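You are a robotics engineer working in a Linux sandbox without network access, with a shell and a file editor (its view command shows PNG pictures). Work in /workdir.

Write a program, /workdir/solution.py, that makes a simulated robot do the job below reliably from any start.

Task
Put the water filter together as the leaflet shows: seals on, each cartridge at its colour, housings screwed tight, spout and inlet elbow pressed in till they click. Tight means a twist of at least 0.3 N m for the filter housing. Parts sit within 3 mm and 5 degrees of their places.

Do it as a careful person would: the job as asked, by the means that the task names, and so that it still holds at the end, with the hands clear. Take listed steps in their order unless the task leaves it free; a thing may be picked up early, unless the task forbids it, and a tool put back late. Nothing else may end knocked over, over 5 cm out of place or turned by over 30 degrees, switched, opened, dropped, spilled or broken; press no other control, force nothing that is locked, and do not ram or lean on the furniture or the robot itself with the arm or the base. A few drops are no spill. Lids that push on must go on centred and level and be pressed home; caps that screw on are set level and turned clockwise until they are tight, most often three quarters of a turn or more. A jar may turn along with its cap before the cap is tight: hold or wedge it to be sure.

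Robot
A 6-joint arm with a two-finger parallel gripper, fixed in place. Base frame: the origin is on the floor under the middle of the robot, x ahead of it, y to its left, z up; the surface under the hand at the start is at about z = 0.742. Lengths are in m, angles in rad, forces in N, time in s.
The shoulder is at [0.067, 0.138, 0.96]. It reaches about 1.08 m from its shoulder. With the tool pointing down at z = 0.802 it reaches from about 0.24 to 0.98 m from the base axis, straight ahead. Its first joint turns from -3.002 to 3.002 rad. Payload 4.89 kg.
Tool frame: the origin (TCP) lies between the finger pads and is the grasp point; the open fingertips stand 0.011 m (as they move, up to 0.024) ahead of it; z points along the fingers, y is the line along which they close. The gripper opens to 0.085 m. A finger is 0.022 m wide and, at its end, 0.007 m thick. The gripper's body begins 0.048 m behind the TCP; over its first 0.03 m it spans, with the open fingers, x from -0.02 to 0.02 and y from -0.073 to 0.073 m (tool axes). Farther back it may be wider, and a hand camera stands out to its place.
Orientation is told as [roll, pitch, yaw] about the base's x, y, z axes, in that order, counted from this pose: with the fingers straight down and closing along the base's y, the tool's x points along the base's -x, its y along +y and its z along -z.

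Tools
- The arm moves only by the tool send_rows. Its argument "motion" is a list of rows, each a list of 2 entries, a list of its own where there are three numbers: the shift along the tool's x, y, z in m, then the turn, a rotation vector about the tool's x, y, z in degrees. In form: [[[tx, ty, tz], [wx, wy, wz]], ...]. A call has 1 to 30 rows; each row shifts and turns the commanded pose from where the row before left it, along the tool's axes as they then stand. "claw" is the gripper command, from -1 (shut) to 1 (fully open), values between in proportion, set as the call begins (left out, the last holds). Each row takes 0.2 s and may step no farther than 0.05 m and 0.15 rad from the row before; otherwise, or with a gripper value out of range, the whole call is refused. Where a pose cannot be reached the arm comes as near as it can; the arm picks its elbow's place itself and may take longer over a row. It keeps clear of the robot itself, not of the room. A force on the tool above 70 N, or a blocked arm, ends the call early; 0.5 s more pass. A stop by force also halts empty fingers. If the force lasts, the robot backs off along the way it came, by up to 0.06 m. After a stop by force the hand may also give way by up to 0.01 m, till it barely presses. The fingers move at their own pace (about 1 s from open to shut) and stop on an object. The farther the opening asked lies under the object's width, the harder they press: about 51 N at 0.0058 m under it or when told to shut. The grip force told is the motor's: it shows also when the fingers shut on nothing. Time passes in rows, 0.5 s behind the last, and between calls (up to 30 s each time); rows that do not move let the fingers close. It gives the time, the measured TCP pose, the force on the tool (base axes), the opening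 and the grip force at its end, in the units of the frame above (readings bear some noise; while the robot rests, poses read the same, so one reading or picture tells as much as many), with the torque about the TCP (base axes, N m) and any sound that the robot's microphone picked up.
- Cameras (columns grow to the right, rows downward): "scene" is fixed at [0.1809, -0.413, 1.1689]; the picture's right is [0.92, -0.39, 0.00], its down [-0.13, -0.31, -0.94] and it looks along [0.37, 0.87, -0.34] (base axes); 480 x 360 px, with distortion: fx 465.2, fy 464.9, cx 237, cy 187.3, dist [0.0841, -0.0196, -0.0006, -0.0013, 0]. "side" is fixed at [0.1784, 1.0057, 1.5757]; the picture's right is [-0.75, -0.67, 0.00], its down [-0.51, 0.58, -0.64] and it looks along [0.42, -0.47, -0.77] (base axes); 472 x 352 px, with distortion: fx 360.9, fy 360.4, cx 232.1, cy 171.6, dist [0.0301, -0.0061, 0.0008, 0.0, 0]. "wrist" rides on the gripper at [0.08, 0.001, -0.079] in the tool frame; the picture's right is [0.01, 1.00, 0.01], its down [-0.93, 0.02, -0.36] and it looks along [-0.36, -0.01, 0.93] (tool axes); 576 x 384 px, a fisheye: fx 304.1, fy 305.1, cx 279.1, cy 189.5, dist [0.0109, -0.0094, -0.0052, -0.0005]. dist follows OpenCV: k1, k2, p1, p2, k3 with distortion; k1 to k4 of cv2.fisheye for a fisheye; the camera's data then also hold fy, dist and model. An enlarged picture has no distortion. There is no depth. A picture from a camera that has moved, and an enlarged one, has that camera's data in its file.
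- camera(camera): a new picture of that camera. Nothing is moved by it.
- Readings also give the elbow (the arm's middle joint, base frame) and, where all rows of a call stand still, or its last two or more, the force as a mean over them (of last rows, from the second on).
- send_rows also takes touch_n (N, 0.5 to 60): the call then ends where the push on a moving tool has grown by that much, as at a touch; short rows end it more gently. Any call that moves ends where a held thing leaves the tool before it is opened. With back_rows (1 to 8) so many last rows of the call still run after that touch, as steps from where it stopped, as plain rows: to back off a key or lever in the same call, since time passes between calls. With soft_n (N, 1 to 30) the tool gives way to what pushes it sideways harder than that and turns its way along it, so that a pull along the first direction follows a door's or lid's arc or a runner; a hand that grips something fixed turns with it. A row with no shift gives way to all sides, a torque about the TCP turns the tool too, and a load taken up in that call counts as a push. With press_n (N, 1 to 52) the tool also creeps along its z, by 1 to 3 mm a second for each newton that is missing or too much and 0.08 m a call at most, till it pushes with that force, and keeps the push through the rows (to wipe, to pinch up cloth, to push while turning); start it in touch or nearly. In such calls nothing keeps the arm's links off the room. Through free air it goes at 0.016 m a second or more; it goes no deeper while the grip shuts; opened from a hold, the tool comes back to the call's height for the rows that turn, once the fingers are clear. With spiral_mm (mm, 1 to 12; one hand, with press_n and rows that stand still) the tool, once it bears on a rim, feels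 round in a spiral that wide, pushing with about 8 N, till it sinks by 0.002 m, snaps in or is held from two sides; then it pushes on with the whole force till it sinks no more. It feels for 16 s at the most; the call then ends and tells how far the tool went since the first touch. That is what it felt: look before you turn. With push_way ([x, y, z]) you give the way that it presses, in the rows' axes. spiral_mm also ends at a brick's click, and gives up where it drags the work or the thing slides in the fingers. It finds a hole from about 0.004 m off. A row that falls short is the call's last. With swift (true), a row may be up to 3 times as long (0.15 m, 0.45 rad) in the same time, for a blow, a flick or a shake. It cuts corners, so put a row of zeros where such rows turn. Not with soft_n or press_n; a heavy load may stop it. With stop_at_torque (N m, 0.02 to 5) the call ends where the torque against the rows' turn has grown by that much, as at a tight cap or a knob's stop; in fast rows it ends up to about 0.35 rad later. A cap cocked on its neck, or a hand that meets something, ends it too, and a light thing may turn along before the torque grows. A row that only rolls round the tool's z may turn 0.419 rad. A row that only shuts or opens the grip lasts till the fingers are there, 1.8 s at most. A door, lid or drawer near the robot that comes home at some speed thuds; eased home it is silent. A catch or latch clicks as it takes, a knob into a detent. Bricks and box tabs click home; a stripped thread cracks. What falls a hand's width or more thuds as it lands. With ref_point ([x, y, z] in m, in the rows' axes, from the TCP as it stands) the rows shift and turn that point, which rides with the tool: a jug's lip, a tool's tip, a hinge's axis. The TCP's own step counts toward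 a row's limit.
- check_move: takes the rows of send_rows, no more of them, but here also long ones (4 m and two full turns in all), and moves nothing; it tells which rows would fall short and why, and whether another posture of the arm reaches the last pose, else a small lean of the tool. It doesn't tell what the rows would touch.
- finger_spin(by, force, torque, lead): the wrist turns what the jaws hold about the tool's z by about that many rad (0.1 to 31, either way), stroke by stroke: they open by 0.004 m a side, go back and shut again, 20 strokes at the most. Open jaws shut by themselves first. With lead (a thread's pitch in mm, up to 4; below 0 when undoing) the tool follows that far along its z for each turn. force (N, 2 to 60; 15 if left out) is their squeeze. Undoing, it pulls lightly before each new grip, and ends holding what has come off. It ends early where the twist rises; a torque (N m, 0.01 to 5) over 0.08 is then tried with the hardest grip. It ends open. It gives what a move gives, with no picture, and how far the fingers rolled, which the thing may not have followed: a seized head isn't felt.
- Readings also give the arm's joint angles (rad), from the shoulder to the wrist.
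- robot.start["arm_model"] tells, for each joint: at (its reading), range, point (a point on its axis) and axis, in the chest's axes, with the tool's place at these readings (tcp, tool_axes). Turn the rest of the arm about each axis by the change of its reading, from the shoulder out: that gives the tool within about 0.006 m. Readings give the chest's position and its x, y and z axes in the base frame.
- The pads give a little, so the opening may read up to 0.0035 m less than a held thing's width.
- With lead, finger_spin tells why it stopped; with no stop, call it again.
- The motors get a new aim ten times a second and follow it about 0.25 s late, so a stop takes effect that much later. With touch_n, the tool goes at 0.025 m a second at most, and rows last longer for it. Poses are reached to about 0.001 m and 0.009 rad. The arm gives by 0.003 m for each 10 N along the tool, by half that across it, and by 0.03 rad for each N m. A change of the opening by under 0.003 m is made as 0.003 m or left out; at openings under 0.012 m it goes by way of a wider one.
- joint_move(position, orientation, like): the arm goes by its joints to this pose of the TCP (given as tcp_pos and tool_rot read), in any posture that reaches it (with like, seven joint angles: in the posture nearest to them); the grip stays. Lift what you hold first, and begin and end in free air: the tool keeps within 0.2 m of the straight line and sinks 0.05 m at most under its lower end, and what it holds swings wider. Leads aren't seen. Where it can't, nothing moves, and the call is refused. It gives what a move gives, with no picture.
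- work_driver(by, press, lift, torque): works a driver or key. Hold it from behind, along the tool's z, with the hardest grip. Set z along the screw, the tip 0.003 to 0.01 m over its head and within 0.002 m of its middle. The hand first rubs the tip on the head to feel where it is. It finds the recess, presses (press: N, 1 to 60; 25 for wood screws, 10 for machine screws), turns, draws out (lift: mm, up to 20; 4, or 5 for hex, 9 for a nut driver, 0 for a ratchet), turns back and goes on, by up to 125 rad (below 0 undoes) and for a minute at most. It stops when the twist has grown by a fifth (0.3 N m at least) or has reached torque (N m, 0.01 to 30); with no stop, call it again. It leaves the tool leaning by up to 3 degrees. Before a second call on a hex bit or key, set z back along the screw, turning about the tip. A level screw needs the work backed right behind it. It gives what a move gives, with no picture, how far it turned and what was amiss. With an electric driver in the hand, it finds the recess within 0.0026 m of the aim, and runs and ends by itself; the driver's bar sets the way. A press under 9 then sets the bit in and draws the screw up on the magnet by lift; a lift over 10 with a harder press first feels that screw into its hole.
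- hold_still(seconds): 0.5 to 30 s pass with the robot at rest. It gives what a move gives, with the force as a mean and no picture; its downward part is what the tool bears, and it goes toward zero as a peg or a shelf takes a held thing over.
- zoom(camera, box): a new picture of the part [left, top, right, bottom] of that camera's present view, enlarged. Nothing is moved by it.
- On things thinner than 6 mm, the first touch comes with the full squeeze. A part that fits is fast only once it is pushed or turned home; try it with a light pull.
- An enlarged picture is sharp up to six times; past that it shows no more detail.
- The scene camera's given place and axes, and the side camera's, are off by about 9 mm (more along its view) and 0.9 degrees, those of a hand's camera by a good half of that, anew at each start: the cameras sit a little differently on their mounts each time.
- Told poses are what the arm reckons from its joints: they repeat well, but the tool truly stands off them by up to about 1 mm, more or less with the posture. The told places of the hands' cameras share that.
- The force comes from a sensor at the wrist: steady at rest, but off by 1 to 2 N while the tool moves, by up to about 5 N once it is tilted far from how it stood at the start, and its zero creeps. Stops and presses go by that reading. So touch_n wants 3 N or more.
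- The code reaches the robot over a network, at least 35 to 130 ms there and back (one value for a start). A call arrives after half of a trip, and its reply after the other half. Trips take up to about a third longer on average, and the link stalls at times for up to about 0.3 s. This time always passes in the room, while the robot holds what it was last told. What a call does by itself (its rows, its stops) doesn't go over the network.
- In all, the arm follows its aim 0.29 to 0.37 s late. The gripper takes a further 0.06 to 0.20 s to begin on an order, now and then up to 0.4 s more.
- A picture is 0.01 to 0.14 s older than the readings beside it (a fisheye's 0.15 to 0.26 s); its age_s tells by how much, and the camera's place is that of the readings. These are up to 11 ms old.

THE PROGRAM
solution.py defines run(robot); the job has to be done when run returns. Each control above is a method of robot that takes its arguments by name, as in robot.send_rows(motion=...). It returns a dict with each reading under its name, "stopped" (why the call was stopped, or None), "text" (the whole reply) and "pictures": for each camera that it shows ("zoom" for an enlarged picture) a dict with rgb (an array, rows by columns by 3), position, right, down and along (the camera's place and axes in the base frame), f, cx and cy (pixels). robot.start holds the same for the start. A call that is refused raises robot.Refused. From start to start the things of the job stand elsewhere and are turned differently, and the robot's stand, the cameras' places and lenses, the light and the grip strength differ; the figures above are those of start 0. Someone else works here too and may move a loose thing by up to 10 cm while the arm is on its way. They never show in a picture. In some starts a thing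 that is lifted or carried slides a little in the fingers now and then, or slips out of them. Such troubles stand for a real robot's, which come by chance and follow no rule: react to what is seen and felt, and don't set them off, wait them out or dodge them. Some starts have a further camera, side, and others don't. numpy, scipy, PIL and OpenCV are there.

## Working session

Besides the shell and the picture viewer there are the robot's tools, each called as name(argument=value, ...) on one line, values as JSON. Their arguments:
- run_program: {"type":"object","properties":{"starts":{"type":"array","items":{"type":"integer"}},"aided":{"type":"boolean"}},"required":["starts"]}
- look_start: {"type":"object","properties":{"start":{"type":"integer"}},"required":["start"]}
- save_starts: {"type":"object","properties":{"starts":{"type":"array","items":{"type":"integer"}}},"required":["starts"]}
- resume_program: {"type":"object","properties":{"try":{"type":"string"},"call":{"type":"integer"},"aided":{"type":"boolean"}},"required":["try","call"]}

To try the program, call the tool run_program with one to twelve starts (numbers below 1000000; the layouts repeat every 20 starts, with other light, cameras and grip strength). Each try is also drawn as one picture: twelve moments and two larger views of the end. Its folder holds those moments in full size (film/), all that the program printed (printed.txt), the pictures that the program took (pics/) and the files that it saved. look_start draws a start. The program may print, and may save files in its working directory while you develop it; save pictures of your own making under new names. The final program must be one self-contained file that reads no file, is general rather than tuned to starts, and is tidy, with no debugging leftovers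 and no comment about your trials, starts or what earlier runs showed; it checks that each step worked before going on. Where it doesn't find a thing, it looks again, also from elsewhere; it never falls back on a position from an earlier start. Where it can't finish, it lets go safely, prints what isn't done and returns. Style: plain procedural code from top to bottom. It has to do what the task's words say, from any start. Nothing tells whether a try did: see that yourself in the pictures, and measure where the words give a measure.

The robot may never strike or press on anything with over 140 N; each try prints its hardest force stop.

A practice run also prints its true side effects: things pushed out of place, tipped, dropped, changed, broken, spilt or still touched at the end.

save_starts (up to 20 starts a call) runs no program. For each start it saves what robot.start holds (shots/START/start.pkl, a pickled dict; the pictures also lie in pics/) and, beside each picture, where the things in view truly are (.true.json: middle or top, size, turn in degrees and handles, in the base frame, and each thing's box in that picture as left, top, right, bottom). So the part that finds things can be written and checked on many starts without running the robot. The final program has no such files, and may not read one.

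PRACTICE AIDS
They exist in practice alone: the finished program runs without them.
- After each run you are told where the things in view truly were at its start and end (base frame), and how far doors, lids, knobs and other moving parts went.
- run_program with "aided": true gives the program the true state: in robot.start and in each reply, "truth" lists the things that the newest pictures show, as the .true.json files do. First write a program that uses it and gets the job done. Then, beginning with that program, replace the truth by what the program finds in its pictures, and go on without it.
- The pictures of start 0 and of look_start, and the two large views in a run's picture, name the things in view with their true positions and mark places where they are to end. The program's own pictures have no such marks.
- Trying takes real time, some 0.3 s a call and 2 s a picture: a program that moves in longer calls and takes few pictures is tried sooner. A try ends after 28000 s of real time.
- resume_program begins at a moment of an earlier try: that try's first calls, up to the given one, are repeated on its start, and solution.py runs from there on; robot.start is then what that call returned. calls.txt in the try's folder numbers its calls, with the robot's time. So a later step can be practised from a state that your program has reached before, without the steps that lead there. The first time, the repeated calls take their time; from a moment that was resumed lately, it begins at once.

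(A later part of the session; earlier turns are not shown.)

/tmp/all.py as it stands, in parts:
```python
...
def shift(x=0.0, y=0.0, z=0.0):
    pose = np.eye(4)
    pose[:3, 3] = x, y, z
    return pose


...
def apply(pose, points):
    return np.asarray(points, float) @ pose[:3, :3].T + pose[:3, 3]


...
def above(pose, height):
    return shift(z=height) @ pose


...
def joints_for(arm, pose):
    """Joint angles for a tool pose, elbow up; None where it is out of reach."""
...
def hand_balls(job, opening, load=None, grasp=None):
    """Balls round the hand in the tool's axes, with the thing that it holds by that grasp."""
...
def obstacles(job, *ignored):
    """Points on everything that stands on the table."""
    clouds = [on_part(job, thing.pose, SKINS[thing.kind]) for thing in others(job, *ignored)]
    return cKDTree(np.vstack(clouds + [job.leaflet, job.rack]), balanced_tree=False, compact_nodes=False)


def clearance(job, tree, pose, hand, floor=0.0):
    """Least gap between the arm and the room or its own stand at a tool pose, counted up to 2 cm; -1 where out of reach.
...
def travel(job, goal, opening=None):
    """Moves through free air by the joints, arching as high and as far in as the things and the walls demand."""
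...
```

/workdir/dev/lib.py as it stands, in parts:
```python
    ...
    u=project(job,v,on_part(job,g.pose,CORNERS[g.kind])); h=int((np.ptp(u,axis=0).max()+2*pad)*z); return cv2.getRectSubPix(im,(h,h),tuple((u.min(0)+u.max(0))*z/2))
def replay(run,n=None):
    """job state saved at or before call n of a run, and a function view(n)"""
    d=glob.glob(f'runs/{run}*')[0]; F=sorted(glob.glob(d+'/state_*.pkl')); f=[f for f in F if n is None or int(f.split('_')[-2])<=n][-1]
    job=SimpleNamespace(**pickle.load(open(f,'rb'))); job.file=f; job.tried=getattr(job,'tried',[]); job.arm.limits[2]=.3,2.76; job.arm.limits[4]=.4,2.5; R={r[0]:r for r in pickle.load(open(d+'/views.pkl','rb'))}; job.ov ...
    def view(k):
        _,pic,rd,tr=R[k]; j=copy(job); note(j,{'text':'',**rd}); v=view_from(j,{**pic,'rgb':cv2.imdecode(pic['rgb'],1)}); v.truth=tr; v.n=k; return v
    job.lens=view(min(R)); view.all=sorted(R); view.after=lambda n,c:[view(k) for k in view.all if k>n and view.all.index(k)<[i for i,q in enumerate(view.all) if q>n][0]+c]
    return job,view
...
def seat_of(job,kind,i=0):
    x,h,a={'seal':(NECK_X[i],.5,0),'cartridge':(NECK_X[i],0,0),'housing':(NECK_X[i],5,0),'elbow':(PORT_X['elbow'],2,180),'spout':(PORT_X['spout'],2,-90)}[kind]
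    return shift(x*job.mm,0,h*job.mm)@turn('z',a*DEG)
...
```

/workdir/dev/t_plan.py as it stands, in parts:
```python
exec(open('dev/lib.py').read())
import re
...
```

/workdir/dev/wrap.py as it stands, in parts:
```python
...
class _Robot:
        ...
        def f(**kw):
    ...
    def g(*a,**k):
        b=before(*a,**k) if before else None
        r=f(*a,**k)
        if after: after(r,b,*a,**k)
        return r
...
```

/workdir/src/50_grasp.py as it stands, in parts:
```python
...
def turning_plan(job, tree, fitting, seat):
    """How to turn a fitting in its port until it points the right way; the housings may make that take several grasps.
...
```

```bash
cd /workdir && for s in 151 152; do echo "== $s"; awk '/cartridge real/{f=1} f' runs/030_start$s/log.txt | grep -v "bears\|base moved" | cut -c1-170 | head -75; done
```

```text
== 151
 393 c264 == white cartridge real 779
 401 c272 measure white cartridge True 0.93 (442.8 120.2 742.4) t0 moved 1.5 err[-0.2  0.9 -0.3]
 401 c273 take white cartridge w 34 cost 0.0 tilt 0 awk 0.0
 421 c285   taken dz 0.3 open 33.3
 421 c285   INJECT [-4.9  0.4 -1.5]
 425 c289   in hand err[ 3.4 -0.3  1.6] lean 0
 501 c341   seated (-3.2 0.4 16.1) t0 [2.9, -1.3, 1.6]
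 518 c352   push 35 proud -0.0
 518 c352 == blue cartridge real 1185
 526 c360 measure blue cartridge True 0.89 (698.2 250.3 742.0) t0 moved 2.7 err[-0.   0.  -0.7]
 526 c361 take blue cartridge w 34 cost 0.0 tilt 0 awk 0.0
 544 c371   taken dz -0.6 open 32.5
 544 c371   INJECT [ 5.3 -3.7 -0.1]
 551 c376   in hand err[-5.5  4.3 -0.5] lean 0
 772 c535   seated (-11.0 10.5 15.5) t0 [1.4, -0.8, 15.5]
 781 c541 MISHAP the blue cartridge is not on its seat ['seat_cartridge', '<genexpr>', 'push_home'] (436.4 -58.0 888.2) t180 0.0 [-0.4, -0.4, 0.5]
 793 c551   base 0.98 moved 0.8 -0.0deg err[-0.4  0.2  0.2]
 809 c567 measure blue cartridge False 0.80 (520.0 -131.1 755.5) t88 moved 113.0 err[-0.3 -0.3 -1. ]
 852 c605 tour 0.48 10
 864 c613 measure blue cartridge True 0.85 (520.7 -129.9 757.2) t89 moved 3.9 err[ 0.4  0.4 -0.1]
 885 c630 measure housing True 0.86 (444.3 -237.6 768.5) t90 moved 34.9 err[-0.4  0.2 -0.4]
 885 c630 aside blue cartridge
 885 c630 MISHAP the hand cannot get at the blue cartridge ['bring', 'put_aside', 'move_aside'] (557.6 -114.4 957.5) t144 0.0 [-1.1, -0.8, 0.3]
 923 c640   base 0.95 moved 0.1 0.1deg err[-0.3  0.2  0.1]
 931 c648 measure blue cartridge True 0.79 (519.7 -130.1 758.9) t90 moved 1.9 err[-0.6  0.3  1. ]
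 931 c649 aside blue cartridge
 931 c649 MISHAP the hand cannot get at the blue cartridge ['bring', 'put_aside', 'move_aside'] (554.6 -280.3 960.3) t175 0.0 [0.4, -0.6, 0.4]
 972 c659   base 0.93 moved 0.3 -0.0deg err[-0.6  0.3  0.1]
 979 c667 measure blue cartridge True 0.82 (519.9 -130.2 757.3) t89 moved 1.5 err[-0.4  0.4  0.3]
 979 c668 aside blue cartridge
 979 c668 MISHAP the hand cannot get at the blue cartridge ['bring', 'put_aside', 'move_aside'] (532.7 -37.4 943.4) t154 0.0 [-1.4, -0.4, -0.2]
== 152
 333 c236 == white cartridge real 682
 341 c244 measure white cartridge True 0.95 (464.0 542.9 743.5) t0 moved 0.4 err[ 0.2 -1.1 -0.2]
 341 c245 take white cartridge w 33 cost 0.0 tilt 0 awk 0.0
 357 c254   taken dz -0.7 open 31.4
 361 c258   in hand err[-0.7 -1.  -1. ] lean 0
 371 c262   seated (-0.4 0.1 4.0) t0 [0.1, -0.2, 2.5]
 389 c273   push 35 proud -0.8
 389 c273 == blue cartridge real 780
 396 c281 measure blue cartridge True 0.93 (549.3 503.1 743.7) t0 moved 1.8 err[-0.8 -1.1 -0. ]
 396 c282 take blue cartridge w 33 cost 0.0 tilt 0 awk 0.0
 418 c293   taken dz 0.3 open 30.7
 418 c293   INJECT [-0.7 -6.9 -1.4]
 423 c298   in hand err[0.3 6.3 0.7] lean 0
 630 c453 MISHAP the blue cartridge does not find its seat ['bring', 'set_on_base', 'feel_for_seat'] (500.3 264.5 886.6) t180 0.0307 [0.0, -0.4, -0.4]
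 655 c469   base 0.99 moved 0.3 -0.0deg err[-0.7 -1.2 -0.1]
 663 c477 measure blue cartridge True 0.95 (304.2 385.4 744.0) t0 moved 7.4 err[-0.1 -0.6  0.3]
 663 c478 take blue cartridge w 33 cost 0.0 tilt 0 awk 0.0
 680 c490   taken dz 0.1 open 32.6
 685 c494   in hand err[-0.4 -0.7 -0.5] lean 0
 693 c497   seated (-0.4 0.2 4.7) t0 [-0.4, 0.8, 1.7]
 711 c508   push 35 proud -0.9
 711 c508 == black cartridge real 1953
 719 c516 measure black cartridge True 0.90 (480.3 625.5 743.4) t0 moved 1.6 err[-0.5 -0.4 -0.3]
 719 c517 take black cartridge w 33 cost 0.0 tilt 0 awk 0.0
 735 c526   taken dz 0.4 open 33.3
 735 c526   INJECT [-7.8 -1.3 -1.4]
 741 c530   in hand err[6.3 0.3 0.6] lean 0
 944 c680   seated (12.0 -8.5 15.2) t1 [-5.7, -3.3, 12.7]
 953 c687 MISHAP the black cartridge is not on its seat ['seat_cartridge', '<genexpr>', 'push_home'] (465.9 191.2 885.4) t180 0.0 [-0.4, 0.1, 0.6]
 966 c697   base 0.97 moved 0.6 0.0deg err[-1.  -0.8 -0. ]
 980 c713 measure black cartridge False 0.57 (475.8 195.2 744.8) t13 moved 34.5 err[176.7   8.3  28.9]
1013 c747 tour 0.48 9
1026 c755 measure black cartridge True 0.79 (332.2 193.6 759.9) t91 moved 1.2 err[-0.7 -0.4  0.3]
1026 c756 take black cartridge w 33 cost 0.6 tilt 0 awk 0.0
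1043 c767    ! [] stopped in row 3: the force on the tool passed its limit at 70 N (the readings are from after the stop)
1045 c767 MISHAP stopped in row 3: the force on the tool passed its limit at 70 N (the readings are from after the stop) ['bring', 'take', 'grip', 'set_fingers', 'follow'
1062 c779   base 0.96 moved 0.2 0.0deg err[-0.9 -0.7  0. ]
1079 c795 measure black cartridge False 0.70 (245.0 180.8 759.6) t90 moved 88.1 err[-1.1 -1.   0.9]
1115 c829 tour 0.48 9
1138 c845 measure black cartridge False 0.63 (244.5 181.4 760.1) t90 moved 3.5 err[-1.6 -0.6  1.3]
1159 c861 measure black cartridge False 0.68 (245.0 181.1 759.3) t89 moved 86.5 err[-1.1 -0.9  0.8]
1198 c899 tour 0.8 10
1220 c915 measure black cartridge False 0.72 (246.1 181.2 760.5) t91 moved 86.5 err[-0.1 -0.5  0.9]
1220 c915 MISHAP the black cartridge is nowhere to be seen ['bring', 'locate'] (292.5 296.6 947.0) t154 0.0445 [1.9, -0.6, 0.8]
```

```bash
cd /workdir && for s in 147 143; do echo "== $s"; grep -B7 -A1 MISHAP runs/030_start$s/log.txt | grep -v "bears\|base moved" | cut -c1-200 | head -36; done; echo; grep -B4 -A3 MISHAP runs/030_start140/log.txt | cut -c1-220;  grep -B4 -A3 MISHAP runs/030_start139/log.txt | cut -c1-220
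```

```text
== 147
 140 c95 measure spout True 0.86 (175.5 -774.2 769.7) t100 moved 1.9 err[ 0.2  0.3 -0. ]
 140 c95 survey [('bas', 0.94), ('hol', 0.7), ('hol', 0.72), ('sea', 0.69), ('sea', 0.67), ('sea', 0.65), ('car', 0.76), ('car', 0.83), ('car', 0.94), ('elb', 0.92), ('hou', 0.75), ('hou', 0.79), ('ho
 140 c95 == seal real 442
 149 c103 measure seal True 0.93 (407.1 -813.1 755.9) t0 moved 1.7 err[ 0.1 -0.1  0.5]
 149 c104 take seal w 6 cost 0.0 tilt 0 awk 0.7
 179 c119   taken dz 1.0 open 4.8
 179 c121    ! [] stopped in row 20: the held thing left the tool
 184 c121 MISHAP stopped in row 20: the held thing left the tool ['bring', 'set_on_base', 'travel', 'follow'] (354.4 -480.1 837.6) t180 0.0052 [0.4, -0.5, 0.7]
 213 c137   base 0.99 moved 0.2 0.0deg err[ 0.  -0.2  0.4]
--
 658 c462   seated (-1.3 -4.8 15.4) t1 [0.6, 3.6, 1.0]
 673 c473   push 35 proud 0.5
 673 c473 == housing real 1496
 680 c481 measure housing True 0.76 (162.2 -669.0 764.0) t91 moved 1.5 err[ 0.8 -0.7 -0.9]
 680 c482 take housing w 50 cost 0.0 tilt 55 awk 1.8
 680 c482 MISHAP there is no free way for the arm ['bring', 'take', 'travel'] (58.0 -764.8 954.5) t175 0.0 [1.2, -0.4, 0.2]
 693 c492   base 0.99 moved 0.3 0.0deg err[ 0.3 -0.2  0.4]
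 701 c500 measure housing True 0.83 (162.1 -668.8 763.8) t90 moved 0.3 err[ 0.1 -0.8 -0.2]
 701 c501 take housing w 50 cost 0.6 tilt 45 awk 1.2
 701 c501 MISHAP there is no free way for the arm ['bring', 'take', 'travel'] (286.6 -635.7 947.7) t144 0.0 [1.0, 1.0, 0.5]
 713 c511   base 0.99 moved 0.1 -0.1deg err[ 0.2 -0.3  0.3]
 720 c519 measure housing True 0.79 (161.9 -668.8 763.6) t90 moved 0.3 err[-0.1 -0.7 -0.4]
 720 c520 take housing w 50 cost 0.0 tilt 55 awk 2.7
 720 c520 MISHAP there is no free way for the arm ['bring', 'take', 'travel'] (303.0 -628.0 954.9) t175 0.0 [0.6, 0.4, 0.4]
== 143
1252 c786   base 1.00 moved 1.2 -0.4deg err[-0.1 -0.1  0.4]
1266 c795   push 5 proud -0.2
1266 c795 == elbow real 3026
1280 c807 measure elbow True 0.93 (737.3 -255.9 740.8) t91 moved 0.2 err[ 0.3  0.6 -0.2]
1280 c808 take elbow w 34 cost 0.0 tilt 45 awk 1.6
1300 c820   taken dz -0.8 open 34.0
1300 c820   INJECT [-6.6  3.7 -1.3]
1300 c820 MISHAP there is no free way for the arm ['bring', 'set_on_base', 'travel'] (699.6 -225.3 797.0) t135 0.034 [-1.8, 1.1, 0.2]
1329 c836   base 0.97 moved 0.1 0.0deg err[-0.  -0.1  0.4]
1341 c848 measure elbow True 0.93 (491.3 -249.8 740.6) t90 moved 4.9 err[-0.2  0.   0. ]
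1341 c849 take elbow w 34 cost 0.0 tilt 45 awk 1.6
1350 c856 MISHAP the elbow is not where it was ['bring', 'take'] (439.3 -184.5 791.9) t135 0.0465 [-1.6, 0.5, 1.0]
1365 c866   base 0.98 moved 0.1 -0.1deg err[-0.1 -0.1  0.4]
--
1466 c941   in hand err[ 0.6 -0.4  0. ] lean 45
1475 c945   seated (-0.4 -0.0 7.1) t0 [-1.6, -0.2, 1.2]
1486 c955   seated (0.1 -0.0 1.3) t0 [0.3, -0.3, -0.6]
1486 c955   turn -123.7 0.88
1502 c962   seated (0.0 0.0 0.0) t0 [-0.4, 0.3, -0.1]
1513 c972   seated (0.1 0.0 1.4) t0 [0.0, 0.3, 0.5]
1513 c972   turn -50.2 0.86
1513 c972 MISHAP there is no free way for the arm ['click_in', 'travel'] (456.1 57.7 960.0) t167 0.0436 [0.0, 0.3, 0.5]
1527 c984   base 0.98 moved 0.3 -0.1deg err[-0.   0.   0.4]
1540 c996 measure elbow True 0.91 (305.6 182.6 770.6) t1 moved 1.5 err[-0.5  0.2  0.1]
1540 c996   seated (0.4 0.1 1.5) t1 [-0.9, 0.7, 0.4]
1547 c1004   seated (0.1 0.0 1.5) t0 [-1.2, 0.4, 0.6]
1547 c1004   turn -50.1 0.78
1547 c1004 MISHAP there is no free way for the arm ['click_in', 'travel'] (419.8 318.7 941.3) t138 0.0277 [-1.2, 0.4, 0.6]

 583 c412 == housing real 1429
 590 c420 measure housing True 0.86 (725.8 335.7 768.8) t90 moved 1.5 err[-0.3  0.  -1.1]
 590 c421 aside housing
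 590 c421 take housing w 53 cost 0.0 tilt 0 awk 0.0
 607 c428 MISHAP the housing is not where it was ['bring', 'put_aside', 'take'] (797.9 357.9 823.8) t180 0.0661 [0.2, -0.2, 0.0]
 621 c438   base 0.97 moved 0.0 -0.0deg err[-0.2  0.1  0.2]
 642 c454 measure housing False 0.89 (660.8 272.4 769.8) t90 moved 90.7 err[ 0.2  0.4 -0.6]
 674 c484 tour 0.48 8
--
1298 c812   seated (-0.0 0.0 1.3) t0 [0.0, 0.5, 0.2]
1298 c812   turn 141.1 0.86
1318 c822   seated (0.0 0.0 0.0) t0 [-1.6, -1.4, 3.1]
1320 c824    ! ['out of reach, approached as far as the arm can: row 4 (row 4: joint 3 at its end (1 is at the shoulder); short by 0.009 m and 0.0 rad)'] 
1321 c824 MISHAP row 4 (row 4: joint 3 at its end (1 is at the shoulder) ['click_in', 'let_go', 'slide', 'follow'] (575.7 683.1 863.1) t165 0.0444 [0.3, -1.0, -0.1]
1324 c826    ! ['out of reach, approached as far as the arm can: row 5 (row 5: joint 3 at its end (1 is at the shoulder); short by 0.006 m and 0.0 rad)'] 
1332 c834   base 0.98 moved 0.2 0.0deg err[ 0.4 -0.   0.2]
1343 c846 measure elbow True 0.91 (584.5 673.2 781.6) t0 moved 1.4 err[-0.2  0.  -0.5]
1353 c816   push 5 proud 0.0
1353 c816 == elbow real 4103
1366 c828 measure elbow True 0.92 (886.8 173.8 739.6) t90 moved 0.1 err[-0.   0.1  0. ]
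1366 c829 take elbow w 17 cost 1.0 tilt 50 awk 2.0
1385 c838 MISHAP the hand met something on its way ['bring', 'take'] (876.1 129.6 767.3) t130 0.0289 [-1.7, -0.9, 0.7]
1402 c850   base 0.97 moved 0.4 0.1deg err[-0.  -0.4 -0.2]
1414 c862 measure elbow True 0.90 (886.0 173.1 739.7) t90 moved 1.0 err[-0.4  0.2 -0.1]
1414 c863 aside elbow
```

```bash
cd /workdir && for s in 145 137; do echo "== $s"; grep -B5 -A4 MISHAP runs/030_start$s/log.txt | grep -v "bears\|base moved" | cut -c1-200 | head -48; done; cat dev/pv.py; cat dev/sub.py
```

```text
== 145
 242 c168 take seal w 7 cost 0.0 tilt 0 awk 1.4
 261 c179   taken dz 1.1 open 6.1
 268 c185   ring [0. 0.] err[-54.5  68.6  43.1]
 271 c187   seated (0.2 0.1 19.0) t0 [0.1, -0.7, 0.1]
 296 c207 MISHAP the seal does not lie flat round its neck ['seat_seal'] (376.7 -612.3 952.8) t175 0.0509 [-0.2, -0.6, -0.7]
 307 c217   base 0.93 moved 0.1 0.1deg err[-0.3  0.2  0.4]
 313 c225 measure seal False 0.98 (376.8 -456.9 770.2) t0 moved 0.0 err[-55.2  68.1   0. ]
 344 c255 tour 0.48 8
 355 c263 measure seal True 0.96 (537.6 -674.1 750.1) t0 moved 1.5 err[-0.4 -0.1  0.9]
--
 536 c395   push 35 proud -0.6
 536 c395 == blue cartridge real 977
 543 c403 measure blue cartridge True 0.93 (623.2 -213.6 732.0) t0 moved 0.9 err[-0.   0.3 -0.6]
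 543 c404 take blue cartridge w 36 cost 0.0 tilt 0 awk 0.0
 558 c416    ! [] stopped in row 8: the held thing left the tool
 561 c416 MISHAP stopped in row 8: the held thing left the tool ['bring', 'take', 'touch', 'slide', 'follow'] (622.9 -214.0 865.2) t180 0.0024 [0.7, -0.8, -1.5]
 577 c428   base 0.97 moved 0.3 -0.0deg err[-0.6  0.3  0.4]
 585 c436 measure blue cartridge False 0.93 (623.2 -213.6 732.0) t0 moved 0.0 err[-82.  -14.7  31.4]
 616 c466 tour 0.48 8
 629 c474 measure blue cartridge True 0.86 (754.3 -194.4 748.9) t89 moved 2.7 err[ 0.1  0.4 -0.4]
--
 782 c581 measure housing True 0.76 (371.8 -658.0 760.8) t90 moved 1.4 err[-0.8  1.1 -0.1]
 782 c582 take housing w 55 cost 0.0 tilt 30 awk 0.5
 800 c592   taken dz 0.4 open 56.0
 800 c592   INJECT [-7.8 -1.2 -2.6]
 800 c595    ! ['heard: thud'] stopped in row 5: the held thing left the tool
 802 c595 MISHAP stopped in row 5: the held thing left the tool ['bring', 'set_on_base', 'travel', 'follow'] (320.8 -728.0 967.0) t150 0.0152 [0.2, -2.0, -2.2]
 818 c607   base 0.95 moved 0.3 -0.1deg err[-0.3  0.4  0.4]
 826 c615 measure housing False 0.76 (372.1 -657.4 801.2) t90 moved 0.0 err[126.7 -90.5  40.1]
 862 c645 tour 0.48 8
 878 c653 measure housing True 0.72 (272.3 -946.9 760.2) t90 moved 2.2 err[-0.5  0.3 -0.3]
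--
1024 c726   base 1.00 moved 0.5 -0.0deg err[-0.6  1.   0.4]
1038 c733   push 5 proud -0.4
1038 c733 == housing real 2374
1045 c741 measure housing True 0.84 (158.3 -607.9 760.5) t90 moved 0.4 err[ 0.   0.4 -0.3]
1045 c742 take housing w 55 cost 0.0 tilt 45 awk 1.2
1054 c748 MISHAP the housing is not where it was ['bring', 'take'] (277.9 -609.7 801.5) t135 0.0672 [0.4, 1.5, 0.3]
== 137
 784 c541 MISHAP the black cartridge does not find its seat ['bring', 'set_on_base', 'feel_for_seat'] (543.6 133.3 890.3) t180 0.032 [-0.9, -0.4, -0.9]
 810 c557   base 0.96 moved 0.2 -0.0deg err[ 0.9  0.5 -0.2]
 818 c565 measure black cartridge True 0.95 (594.1 364.5 741.3) t0 moved 8.7 err[ 0.1  0.5 -0.6]
 818 c566 take black cartridge w 34 cost 0.0 tilt 0 awk 0.0
 835 c577   taken dz -0.4 open 34.0
--
1436 c883 aside elbow
1436 c883 take elbow w 48 cost 1.2 tilt 10 awk 0.8
1489 c893   taken dz 0.8 open 48.1
1513 c910 measure elbow True 0.94 (636.8 443.3 750.8) t90 moved 0.7 err[ 0.4 -0.   0.2]
1513 c910 take elbow w 33 cost 0.0 tilt 45 awk 1.5
1525 c917 MISHAP the elbow is not where it was ['bring', 'take'] (702.2 390.3 803.0) t135 0.0455 [-1.1, -0.2, -2.3]
1542 c927   base 0.98 moved 0.3 -0.1deg err[ 0.3  0.5 -0.1]
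1556 c939 measure elbow False 0.94 (636.8 443.3 750.8) t90 moved 0.0 err[-45.6  46.    0.2]
1598 c973 tour 0.48 9
1620 c985 measure elbow True 0.93 (683.3 397.6 751.2) t90 moved 1.4 err[0.8 0.3 0.5]
import sys,pickle,glob; sys.path.insert(0,'dev')
from util import *
ims=[];L=[]
for a in sys.argv[3:]:
    run,ns=a.split(':'); R=pickle.load(open(glob.glob(f'runs/{run}*')[0]+'/views.pkl','rb'))
    for n in ns.split(','):
        lo,hi=(list(map(int,n.split('-')))*2)[:2]
        for r in R:
            if lo<=r[0]<=hi: ims.append(cv2.imdecode(r[1]['rgb'],1)); L.append(f'{run[-4:]} c{r[0]}')
sheet(ims,int(sys.argv[1]),int(sys.argv[2]),labels=L)
def sub(f,*pairs):
    s=open(f).read()
    for a,b in pairs:
        assert a in s,(f,a)
        s=s.replace(a,b)
    open(f,'w').write(s)
def redef(f,name,text):
    import re
    s=open(f).read(); a=s.index('def '+name+'('); m=re.search(r'\n\n\n',s[a:]); b=a+m.end() if m else len(s)
    open(f,'w').write(s[:a]+(text.strip('\n')+'\n\n\n' if text.strip() else '')+s[b:])
```

```bash
cd /workdir && cat > dev/t_way.py <<'E'
exec(open('dev/lib.py').read())
def why(job,tree,pose,hand):
    j=joints_for(job.arm,pose)
    if j is None: return 'None'
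    ih=apply(pose,hand[:,:3]); pan,lift=j[:2]
    return 'q%s wall %.0f stand %.0f %.0f %.0f table %.0f'%(np.round(j,2),1e3*(job.walls[:,2]-ih[:,:2]@job.walls[:,:2].T-hand[:,3:]).min(),1e3*(pan+1.85+.5*max(lift-.45,0)),1e3*max(.45-pan,lift+.22),1e3*((pose[:2,3]-job.arm.shoulder[:2])@[np.cos(pan),np.sin(pan)]-.18),1e3*((ih[:,2]-hand[:,3]).min()-job.table))
def show(job,goal,opening=None):
    tree=obstacles(job); hand=hand_balls(job,max(opening or 0,job.reading['opening']),job.load,job.grasp)
    for p in (job.tool,goal): print('end %.1f'%(1e3*clearance(job,tree,p,hand)),why(job,tree,p,hand))
    rt=route_through
    def r2(job,c):
        r=rt(job,c); g=np.array([clearance(job,tree,p,hand) for p in r]); g[g==-1]=1; i=g.argmin(); print('  %d/%d %.1f'%(i,len(r),1e3*g[i]),why(job,tree,r[i],hand)); return r
    globals().update(route_through=r2,in_reach=lambda *a:True,follow=lambda *a:print('GO'))
    try: travel(job,goal,opening)
    except RuntimeError as e: print(e)
    globals().update(route_through=rt)
if __name__=='__main__':
    job,view=replay('030_start147',482); th=[t for t in job.things if t.kind=='housing'][0]; show(job,job.tried[-1]@shift(z=-.05),.063)
    job,view=replay('030_start143',820); print(job.file); show(job,above(job.tried[-1],.031))
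    job,view=replay('030_start143',972); f=[t for t in job.things if t.kind=='elbow'][0]; P=turning_plan(job,obstacles(job,f),f,seat_of(job,'elbow')); show(job,above(f.pose@P[-50][1].pose,.001)@shift(z=-.05),P[-50][1].opening)
E
python dev/t_way.py; grep -c "fall short" runs/030_start14[37]/log.txt; grep -A6 "c856 MISHAP" runs/030_start143/log.txt | cut -c1-150
```

```text
runs/030_start143/log.txt:0
runs/030_start147/log.txt:0
1350 c856 MISHAP the elbow is not where it was ['bring', 'take'] (439.3 -184.5 791.9) t135 0.0465 [-1.6, 0.5, 1.0]
1365 c866   base 0.98 moved 0.1 -0.1deg err[-0.1 -0.1  0.4]
1376 c878 measure elbow False 0.93 (491.3 -249.8 740.6) t90 moved 0.0 err[ -6.2 -94.    0. ]
1414 c912 tour 0.48 9
1437 c924 measure elbow True 0.94 (497.0 -156.0 740.6) t90 moved 1.3 err[-0.6 -0.2  0. ]
1437 c925 take elbow w 34 cost 0.0 tilt 45 awk 1.6
1455 c935   taken dz -0.7 open 34.0Traceback (most recent call last):
  File "/workdir/dev/t_way.py", line 18, in <module>
    job,view=replay('030_start147',482); th=[t for t in job.things if t.kind=='housing'][0]; show(job,job.tried[-1]@shift(z=-.05),.063)
                                                                                                      ~~~~~~~~~^^^^
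IndexError: list index out of range
```

```bash
cd /workdir && sed -i "s/^def replay(run,n=None):/def replay(run,n=None,tag=''):/; s#F=sorted(glob.glob(d+'/state_\*.pkl'))#F=sorted(glob.glob(d+f'/state_*{tag}.pkl'))#" dev/lib.py && sed -i "s/replay('030_start147',482)/replay('030_start147',482,'mishap')/; s/replay('030_start143',\([0-9]*\))/replay('030_start143',\1,'mishap')/" dev/t_way.py && python dev/t_way.py
```

```text
end 20.0 q[-1.78  0.69  1.12  1.8   1.49 -1.19] wall 176 stand 194 2226 569 table 195
end 18.9 q[-2.    0.79  2.4   3.95  0.91  2.57] wall 231 stand 19 2451 306 table 40
  29/35 -150.5 q[-2.    0.26  2.43  3.45  0.91  2.57] wall 231 stand -151 2451 306 table 191
  31/39 -150.5 q[-2.    0.08  2.38  3.22  0.91  2.57] wall 231 stand -151 2451 306 table 251
  33/43 -150.5 q[-2.   -0.06  2.31  3.01  0.91  2.57] wall 231 stand -151 2451 306 table 311
  35/47 -150.5 q[-2.   -0.17  2.19  2.78  0.91  2.57] wall 231 stand -151 2451 306 table 381
  40/51 -167.3 q[-2.02 -0.09  2.33  2.99  0.9   2.55] wall 231 stand -167 2467 291 table 311
  46/56 -150.5 q[-2.   -0.06  2.31  3.01  0.91  2.57] wall 231 stand -151 2451 306 table 311
  31/37 -150.5 q[-2.    0.26  2.43  3.45  0.91  2.57] wall 231 stand -151 2451 306 table 191
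  35/45 -150.5 q[-2.   -0.06  2.31  3.01  0.91  2.57] wall 231 stand -151 2451 306 table 311
there is no free way for the arm
runs/030_start143/state_0820_mishap.pkl
end 20.0 q[-0.44  0.77  1.99  3.5   1.84 -2.78] wall 103 stand 1569 992 494 table 31
end 20.0 q[0.85 0.18 2.73 3.12 2.35 1.27] wall 133 stand 2696 398 122 table 73
  27/31 -23.6 q[ 0.85 -0.24  2.63  2.6   2.35  1.27] wall 133 stand 2696 -24 122 table 164
  29/35 -188.1 q[ 0.85 -0.41  2.52  2.33  2.35  1.27] wall 133 stand 2696 -188 122 table 224
  31/39 -281.9 q[ 0.85 -0.5   2.4   2.11  2.35  1.27] wall 133 stand 2696 -282 122 table 284
  33/44 -330.5 q[ 0.85 -0.55  2.23  1.9   2.35  1.27] wall 133 stand 2696 -330 122 table 354
  35/43 -281.9 q[ 0.85 -0.5   2.4   2.11  2.35  1.27] wall 133 stand 2696 -282 122 table 284
  39/49 -286.1 q[ 0.76 -0.51  2.41  2.15  2.32  1.02] wall 156 stand 2610 -286 126 table 280
  35/39 -23.6 q[ 0.85 -0.24  2.63  2.6   2.35  1.27] wall 133 stand 2696 -24 122 table 164
  38/46 -281.9 q[ 0.85 -0.5   2.4   2.11  2.35  1.27] wall 133 stand 2696 -282 122 table 284
there is no free way for the arm
end 20.0 q[-0.17 -0.04  2.05  1.78  1.62 -0.69] wall 400 stand 1683 617 201 table 201
end 20.0 q[ 0.47 -0.2   2.49  2.27  1.83 -1.46] wall 272 stand 2319 24 124 table 124
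  11/13 -18.7 q[ 0.47 -0.26  2.44  2.15  1.83 -1.46] wall 272 stand 2319 -19 126 table 153
  15/18 -18.7 q[ 0.47 -0.29  2.38  2.06  1.83 -1.46] wall 274 stand 2319 -19 131 table 181
  16/21 -18.7 q[ 0.47 -0.36  2.25  1.86  1.83 -1.46] wall 276 stand 2319 -19 137 table 242
  16/25 -18.7 q[ 0.47 -0.44  1.95  1.48  1.83 -1.46] wall 272 stand 2319 -19 124 table 376
  16/21 -18.7 q[ 0.47 -0.36  2.25  1.86  1.83 -1.46] wall 276 stand 2319 -19 137 table 242
  18/23 -18.7 q[ 0.47 -0.36  2.25  1.86  1.83 -1.46] wall 276 stand 2319 -19 137 table 242
  13/16 -18.7 q[ 0.47 -0.32  2.38  2.03  1.83 -1.46] wall 272 stand 2319 -19 124 table 186
  18/23 -18.7 q[ 0.47 -0.36  2.25  1.86  1.83 -1.46] wall 276 stand 2319 -19 137 table 242
there is no free way for the arm
```

```bash
cd /workdir && cat dev/smoke.py dev/t_plan.py; ls runs | tr '\n' ' '; for d in runs/0[23]*; do n=$(ls $d | grep -c install.pkl); [ $n -gt 0 ] && echo -n "${d#runs/}:$n "; done
```

```text
"""Runs the handling code of solution.py against a kinematic dummy, to catch typos."""
import os,glob,pickle,sys,builtins,dis,types
src=open('solution.py').read(); run=glob.glob('/workdir/runs/023_start122')[0]; os.makedirs('/tmp/smoke',exist_ok=True); os.chdir('/tmp/smoke'); R_=run
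code=compile(src,'solution.py','exec'); exec(code)
def names(c):
    for i in dis.get_instructions(c):
        if i.opname in('LOAD_GLOBAL','LOAD_NAME') and i.argval not in globals() and not hasattr(builtins,i.argval): print('UNDEFINED',i.argval,c.co_name)
    for k in c.co_consts:
        if isinstance(k,types.CodeType): names(k)
names(code)
if len(sys.argv)>1: sys.exit()
V=pickle.load(open(R_+'/views.pkl','rb')); P={k:{**v[1],'rgb':cv2.imdecode(v[1]['rgb'],1)} for k,v in (('wrist',V[0]),('zoom',V[-1]))}
st=pickle.load(open('/workdir/shots/0/start.pkl','rb'))
class Fake:
    class Refused(Exception): pass
    start={**st,'text':''}; op=.085
    def rd(s,stopped=None,text='',tq=0):
        e=Rotation.from_matrix((s.T@FINGERS_DOWN)[:3,:3]).as_euler('xyz'); j=joints_for(job.arm,s.T); j=job.joints if j is None else j; C=s.T@job.camera
        return {'stopped':stopped,'text':text,'clock':0,'tcp_pos':s.T[:3,3],'tool_rot':e,'joint angles':np.insert(j,2,0),'opening':s.op,'ft_force':[0,0,0],'wrist_torque':[0,0,tq],'pictures':{k:{**p,'right':C[:3,0],'down':C[:3,1],'along':C[:3,2],'position':C[:3,3]} for k,p in P.items()}}
    def send_rows(s,motion,claw=None,**k):
        assert 0<len(motion)<=30
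        for t,w in motion:
            assert norm(t)<=.05 and (norm(w)*DEG<=.15 or norm(w[:2])<.5 and norm(w)*DEG<=.419),(t,w)
            s.T=s.T@shift(*t)@twist(np.array(w)*DEG)
        if claw is not None: s.op=max((claw+1)/2*.085,job.hold.width if job.hold else 0)
        by=[f.name for f in traceback.extract_stack()]
        stop='touch_n' in k and ('push_home' in by or 'feel_for_seat' in by) or 'stop_at_torque' in k and np.random.rand()<.4
        if stop and 'stop_at_torque' in k: s.T=s.T@turn('z',-2)
        return s.rd('as was asked' if stop else None,'heard: snap'*(k.get('press_n',0)>30),np.random.rand()*.7)
    def check_move(s,motion):
        assert 0<len(motion)<=30
        L,A=(sum(norm(r[i]) for r in motion) for i in(0,1)); assert L<4 and A<720,(L,A)
        return {'text':'every row is in reach','stopped':None}
    def hold_still(s,**k): return s.rd()
    camera=zoom=hold_still
fake=Fake(); job=begin(_Robot(fake)); vars(job).update(pickle.load(open(sorted(glob.glob(R_+'/state_*install.pkl'))[0],'rb'))); fake.T=job.tool
def fit(job,thing,*a,**k):
    r=copy(thing); r.support=.95; r.shown=100
    if thing.seat is not None and thing.kind=='seal': r.pose=job.base.pose@thing.seat
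    _S.last=r; return r
study_base=lambda job:COLOURS; survey=lambda job:None; begin=lambda robot:job
_run(job.robot); print(_S.n,'calls'); os.system('grep MISHAP log.txt')
exec(open('dev/lib.py').read())
import re
for d in sorted(glob.glob('runs/'+sys.argv[1])):
    out=[]
    for l in open(d+'/log.txt'):
        n=int(l.split()[1][1:])
        if '==' in l: name=l[l.index('==')+3:l.index(' real')]; first=True
        if (' take ' in l or 'aside' in l) and first and (len(sys.argv)<3 or name.split()[-1] in sys.argv[2]):
            first=False; job,view=replay(d[5:],n); C=[t for t in job.things if name_of(t)==name and t.seat is None]; th=C[0]
            i=sum(t.kind==th.kind and t.seat is not None for t in job.things); job.tried=[]
            out.append(th.kind[:2]+' '+plan(job,th,seat_of(job,th.kind,i)))
    print(d[-3:],' | '.join(o if 'aside' in o or o[:2] in('el','sp') else o[:o.index('(')] for o in out),flush=True)
002_start0 003_start0 004_start0 005_start0 006_start0 007_start0 008_start0 009_start0 010_start0 011_start0 012_start0 013_start0 014_start0 015_start0 016_start0 018_start0 018_start1 018_start7 018_start8 019_start40 019_start41 019_start42 019_start43 019_start44 019_start45 019_start46 019_start47 019_start48 019_start49 020_start100 020_start101 021_start100 021_start101 021_start102 021_start104 022_start120 022_start121 022_start122 022_start123 022_start124 022_start125 023_start120 023_start121 023_start122 023_start123 023_start124 023_start125 024_start126 024_start127 024_start128 024_start129 024_start130 024_start131 024_start132 024_start133 024_start134 024_start135 025_start126 025_start129 025_start130 025_start135 026_start127 027_start127 028_start127 028_start131 028_start7 029_start130 030_start136 030_start137 030_start138 030_start139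 030_start140 030_start143 030_start144 030_start145 030_start147 030_start149 030_start151 030_start152 020_start100:2 020_start101:7 022_start120:1 022_start122:1 022_start124:1 022_start125:1 023_start120:10 023_start121:11 023_start122:11 023_start123:7 023_start124:10 023_start125:10 024_start126:10 024_start127:7 024_start128:11 024_start129:10 024_start130:11 024_start131:11 024_start132:10 024_start133:11 024_start134:11 024_start135:10 025_start126:2 025_start129:1 025_start130:2 025_start135:2 030_start137:11 030_start138:11 030_start139:11 030_start140:11 030_start143:10 030_start144:11 030_start145:8 030_start147:7 030_start149:11 030_start151:5 030_start152:6 
```

```bash
cd /workdir && sed -n '758,768p' runs/030_start152/all.txt | cut -c1-170; sed -n '832,839p' runs/030_start139/all.txt | cut -c1-170; python dev/pv.py 4 380 030_start152:755-765,795 030_start139:830-838 030_start151:644-649
```

```text
758 send_rows {'motion': 19, 'claw': 0.05} [275.4 184.9 819.7] [0.3, -0.4, 0.2] [0.05, 0.05, 0.0] 0.0451 
759 send_rows {'motion': 1} [275.7 185.9 819.6] [0.2, -0.3, 0.7] [0.04, 0.02, 0.0] 0.0451 
760 hold_still {'seconds': 0.5} [275.7 185.9 819.6] [-0.2, -0.4, 0.8] [0.05, -0.05, -0.01] 0.0451 
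761 zoom {'camera': 'wrist', 'box': [119.43, 102.47, 399.96, 383.0]} [0] None None None 
762 send_rows {'motion': 9, 'touch_n': 6} [276.1 186.1 777.2] [0.4, -0.2, 0.4] [0.02, 0.05, 0.02] 0.0451 
763 send_rows {'motion': 1} [274.8 185.1 778.1] [0.0, -0.1, 0.0] [0.02, 0.0, 0.01] 0.0451 
764 send_rows {'motion': 1} [276.3 186.2 777.5] [0.8, 0.1, 0.0] [-0.01, 0.09, 0.01] 0.0451 
765 send_rows {'motion': 1} [275.5 186.4 777.8] [0.6, 0.1, -0.3] [-0.01, 0.08, 0.0] 0.0451 
766 send_rows {'motion': 9, 'touch_n': 3.5} [274.9 185.6 769.5] [0.9, -0.3, -0.2] [0.05, 0.11, 0.02] 0.0451 
767 send_rows {'motion': 3, 'claw': -1.0} [275.6 185.1 770.5] [0.1, -0.3, 0.0] [0.05, 0.0, 0.01] 0.0304 stopped in row 3: the force on the tool passed its limit at 
768 hold_still {'seconds': 2} [275.9 185.4 769.8] [0.7, -0.7, 0.2] [0.1, 0.09, 0.01] 0.0304 
832 send_rows {'motion': 5, 'claw': -0.32} [870.3 103.3 789.9] [-1.1, -1.1, 0.9] [0.0, -0.11, -0.06] 0.0289 
833 send_rows {'motion': 1} [868.7 103.1 788.8] [-1.2, -0.7, 0.6] [-0.01, -0.11, -0.08] 0.0289 
834 send_rows {'motion': 1} [870.3 103.3 790.4] [-1.6, -0.9, 0.4] [0.02, -0.16, -0.12] 0.0289 
835 send_rows {'motion': 1} [869.8 103.9 790.1] [-1.1, -0.8, 0.6] [0.01, -0.11, -0.07] 0.0289 
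836 hold_still {'seconds': 0.5} [869.7 103.8 789.3] [-1.5, -0.9, 0.6] [0.02, -0.13, -0.1] 0.0289 
837 zoom {'camera': 'wrist', 'box': [162.09, 105.54, 382.75, 326.2]} [0] None None None 
838 send_rows {'motion': 9, 'touch_n': 6} [876.1 129.6 767.3] [-1.7, -0.9, 0.7] [0.0, -0.16, -0.14] 0.0289 stopped in row 9: the force on the tool changed by as much a
839 hold_still {'seconds': 2} [876.2 129.4 767.3] [-1.3, -0.8, 0.7] [0.0, -0.12, -0.1] 0.0289 
```

View /workdir/pics/m.png

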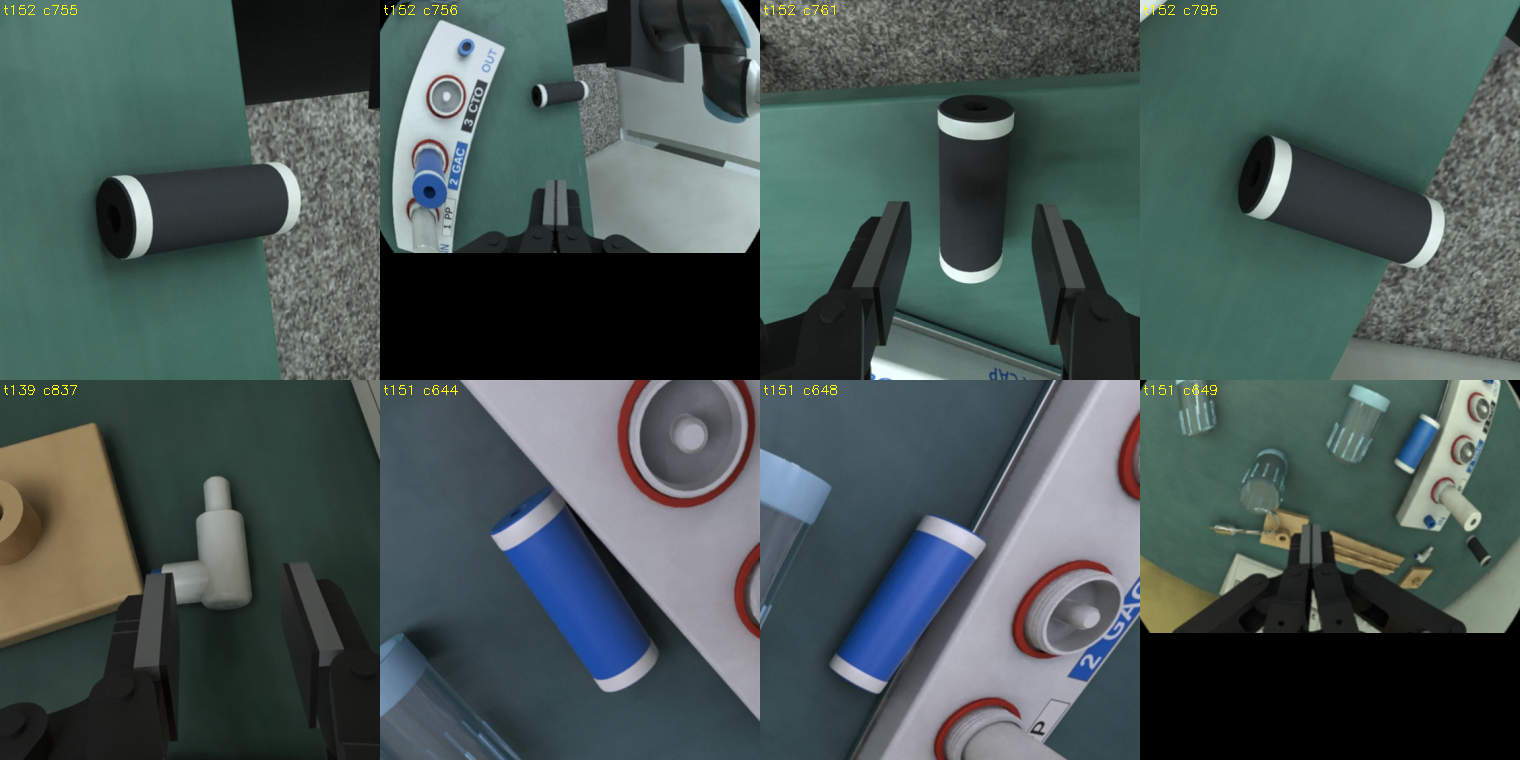

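```bash
cd /workdir && cat > /tmp/b.py <<'E'
import re,glob,numpy as np
num=lambda s:np.array(re.findall(r'-?\d+\.?\d*',s),float)
D={};N={}
for f in sorted(glob.glob('runs/030*/log.txt')):
    for l in open(f):
        if '==' in l: kind=l[l.index('==')+3:l.index(' real')].split()[-1]
        if 'in hand' in l:
            e=num(l[l.index('err'):l.index('lean')]) if 'err' in l else None; N.setdefault(kind,[]).append([None if e is None else round(float(np.hypot(*e[:2])),1),0])
        if 'bears' in l and e is not None:
            v=num(l[l.index('bears'):]); w=e[:2]-v[:2]; u=w/np.linalg.norm(w); D.setdefault(kind,[]).append((np.linalg.norm(w),v[6:]@u,v[6]*u[1]-v[7]*u[0],v[3:5]@u,v[3]*u[1]-v[4]*u[0])); N[kind][-1][1]+=1
for k,d in D.items():
    d=np.array(d)
    for lo,hi in((0,2),(2,3),(3,5),(5,8),(8,30)):
        m=d[(d[:,0]>=lo)&(d[:,0]<hi)]
        if len(m): print(k,lo,hi,len(m),m.mean(0)[1:].round(1),m.std(0)[1:].round(1))
for k in N: print(k,sorted((a,b) for a,b in N[k] if a is not None))
E
python /tmp/b.py
```

```text
cartridge 0 2 1 [ 7.9 -9.8 -1.5 -0.3] [0. 0. 0. 0.]
cartridge 2 3 1 [ 4.  -3.3 -2.   1.6] [0. 0. 0. 0.]
cartridge 3 5 20 [ 0.6  1.  -0.8  0.1] [8.9 7.1 1.2 1.3]
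cartridge 5 8 68 [ 1.8  1.8 -0.3 -0.2] [7.2 8.1 1.5 1.3]
cartridge 8 30 68 [-1.8  1.2  0.1  0.3] [8.8 8.5 1.6 0.9]
elbow 0 2 2 [-14.2   7.4   1.   -1.8] [3.9 3.1 1.6 0.2]
elbow 2 3 6 [-2.9  2.8 -0.4  0.2] [4.2 6.3 1.2 1.7]
elbow 3 5 7 [-5.9 -0.1 -1.3  0.3] [5.2 4.8 0.9 1.1]
elbow 5 8 4 [-10.5  -1.5  -0.   -1.2] [5.3 1.8 0.5 0.2]
spout 0 2 2 [-8.5 -9.1  0.7 -1.7] [1.2 4.3 0.3 0.5]
spout 2 3 5 [-4.6 -4.4 -0.3  1.1] [3.9 6.4 0.6 1. ]
spout 3 5 10 [-6.6 -2.1  0.   0.9] [7.5 5.7 1.  1.3]
spout 5 8 5 [-9.7 -0.6  0.4  1.6] [4.9 3.9 0.6 1.1]
housing 5 8 4 [12.9 -0.7 -0.4 -0. ] [10.4 13.9  0.2  0.4]
housing 8 30 1 [9.5 1.7 0.  0.2] [0. 0. 0. 0.]
cartridge [(0.1, 0), (0.2, 0), (0.3, 0), (0.4, 0), (0.4, 0), (0.4, 0), (0.5, 0), (0.5, 0), (0.6, 0), (0.7, 0), (0.8, 0), (0.8, 0), (0.9, 0), (0.9, 0), (1.1, 1), (1.2, 0), (1.6, 0), (3.4, 5), (4.2, 2), (4.8, 3), (4.9, 7), (5.0, 1), (5.2, 2), (5.3, 3), (5.6, 3), (5.7, 4), (6.3, 15), (6.3, 16), (6.4, 16), (6.6, 5), (7.0, 15), (7.1, 7), (7.1, 16), (7.4, 16), (7.5, 13), (8.2, 8)]
housing [(0.2, 0), (0.4, 0), (0.4, 0), (0.4, 0), (0.5, 0), (0.6, 0), (0.8, 0), (0.8, 0), (1.4, 0), (1.9, 0), (3.1, 0), (3.2, 0), (4.0, 0), (4.1, 0), (5.1, 0), (5.1, 0), (6.6, 0), (7.0, 0), (7.0, 1), (7.0, 3), (7.3, 0), (8.9, 1)]
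elbow [(0.6, 0), (0.7, 0), (0.7, 0), (3.1, 1), (3.9, 11), (4.2, 3), (7.9, 4)]
spout [(0.8, 0), (4.0, 1), (4.3, 4), (5.2, 12), (5.9, 2), (6.5, 3)]
```

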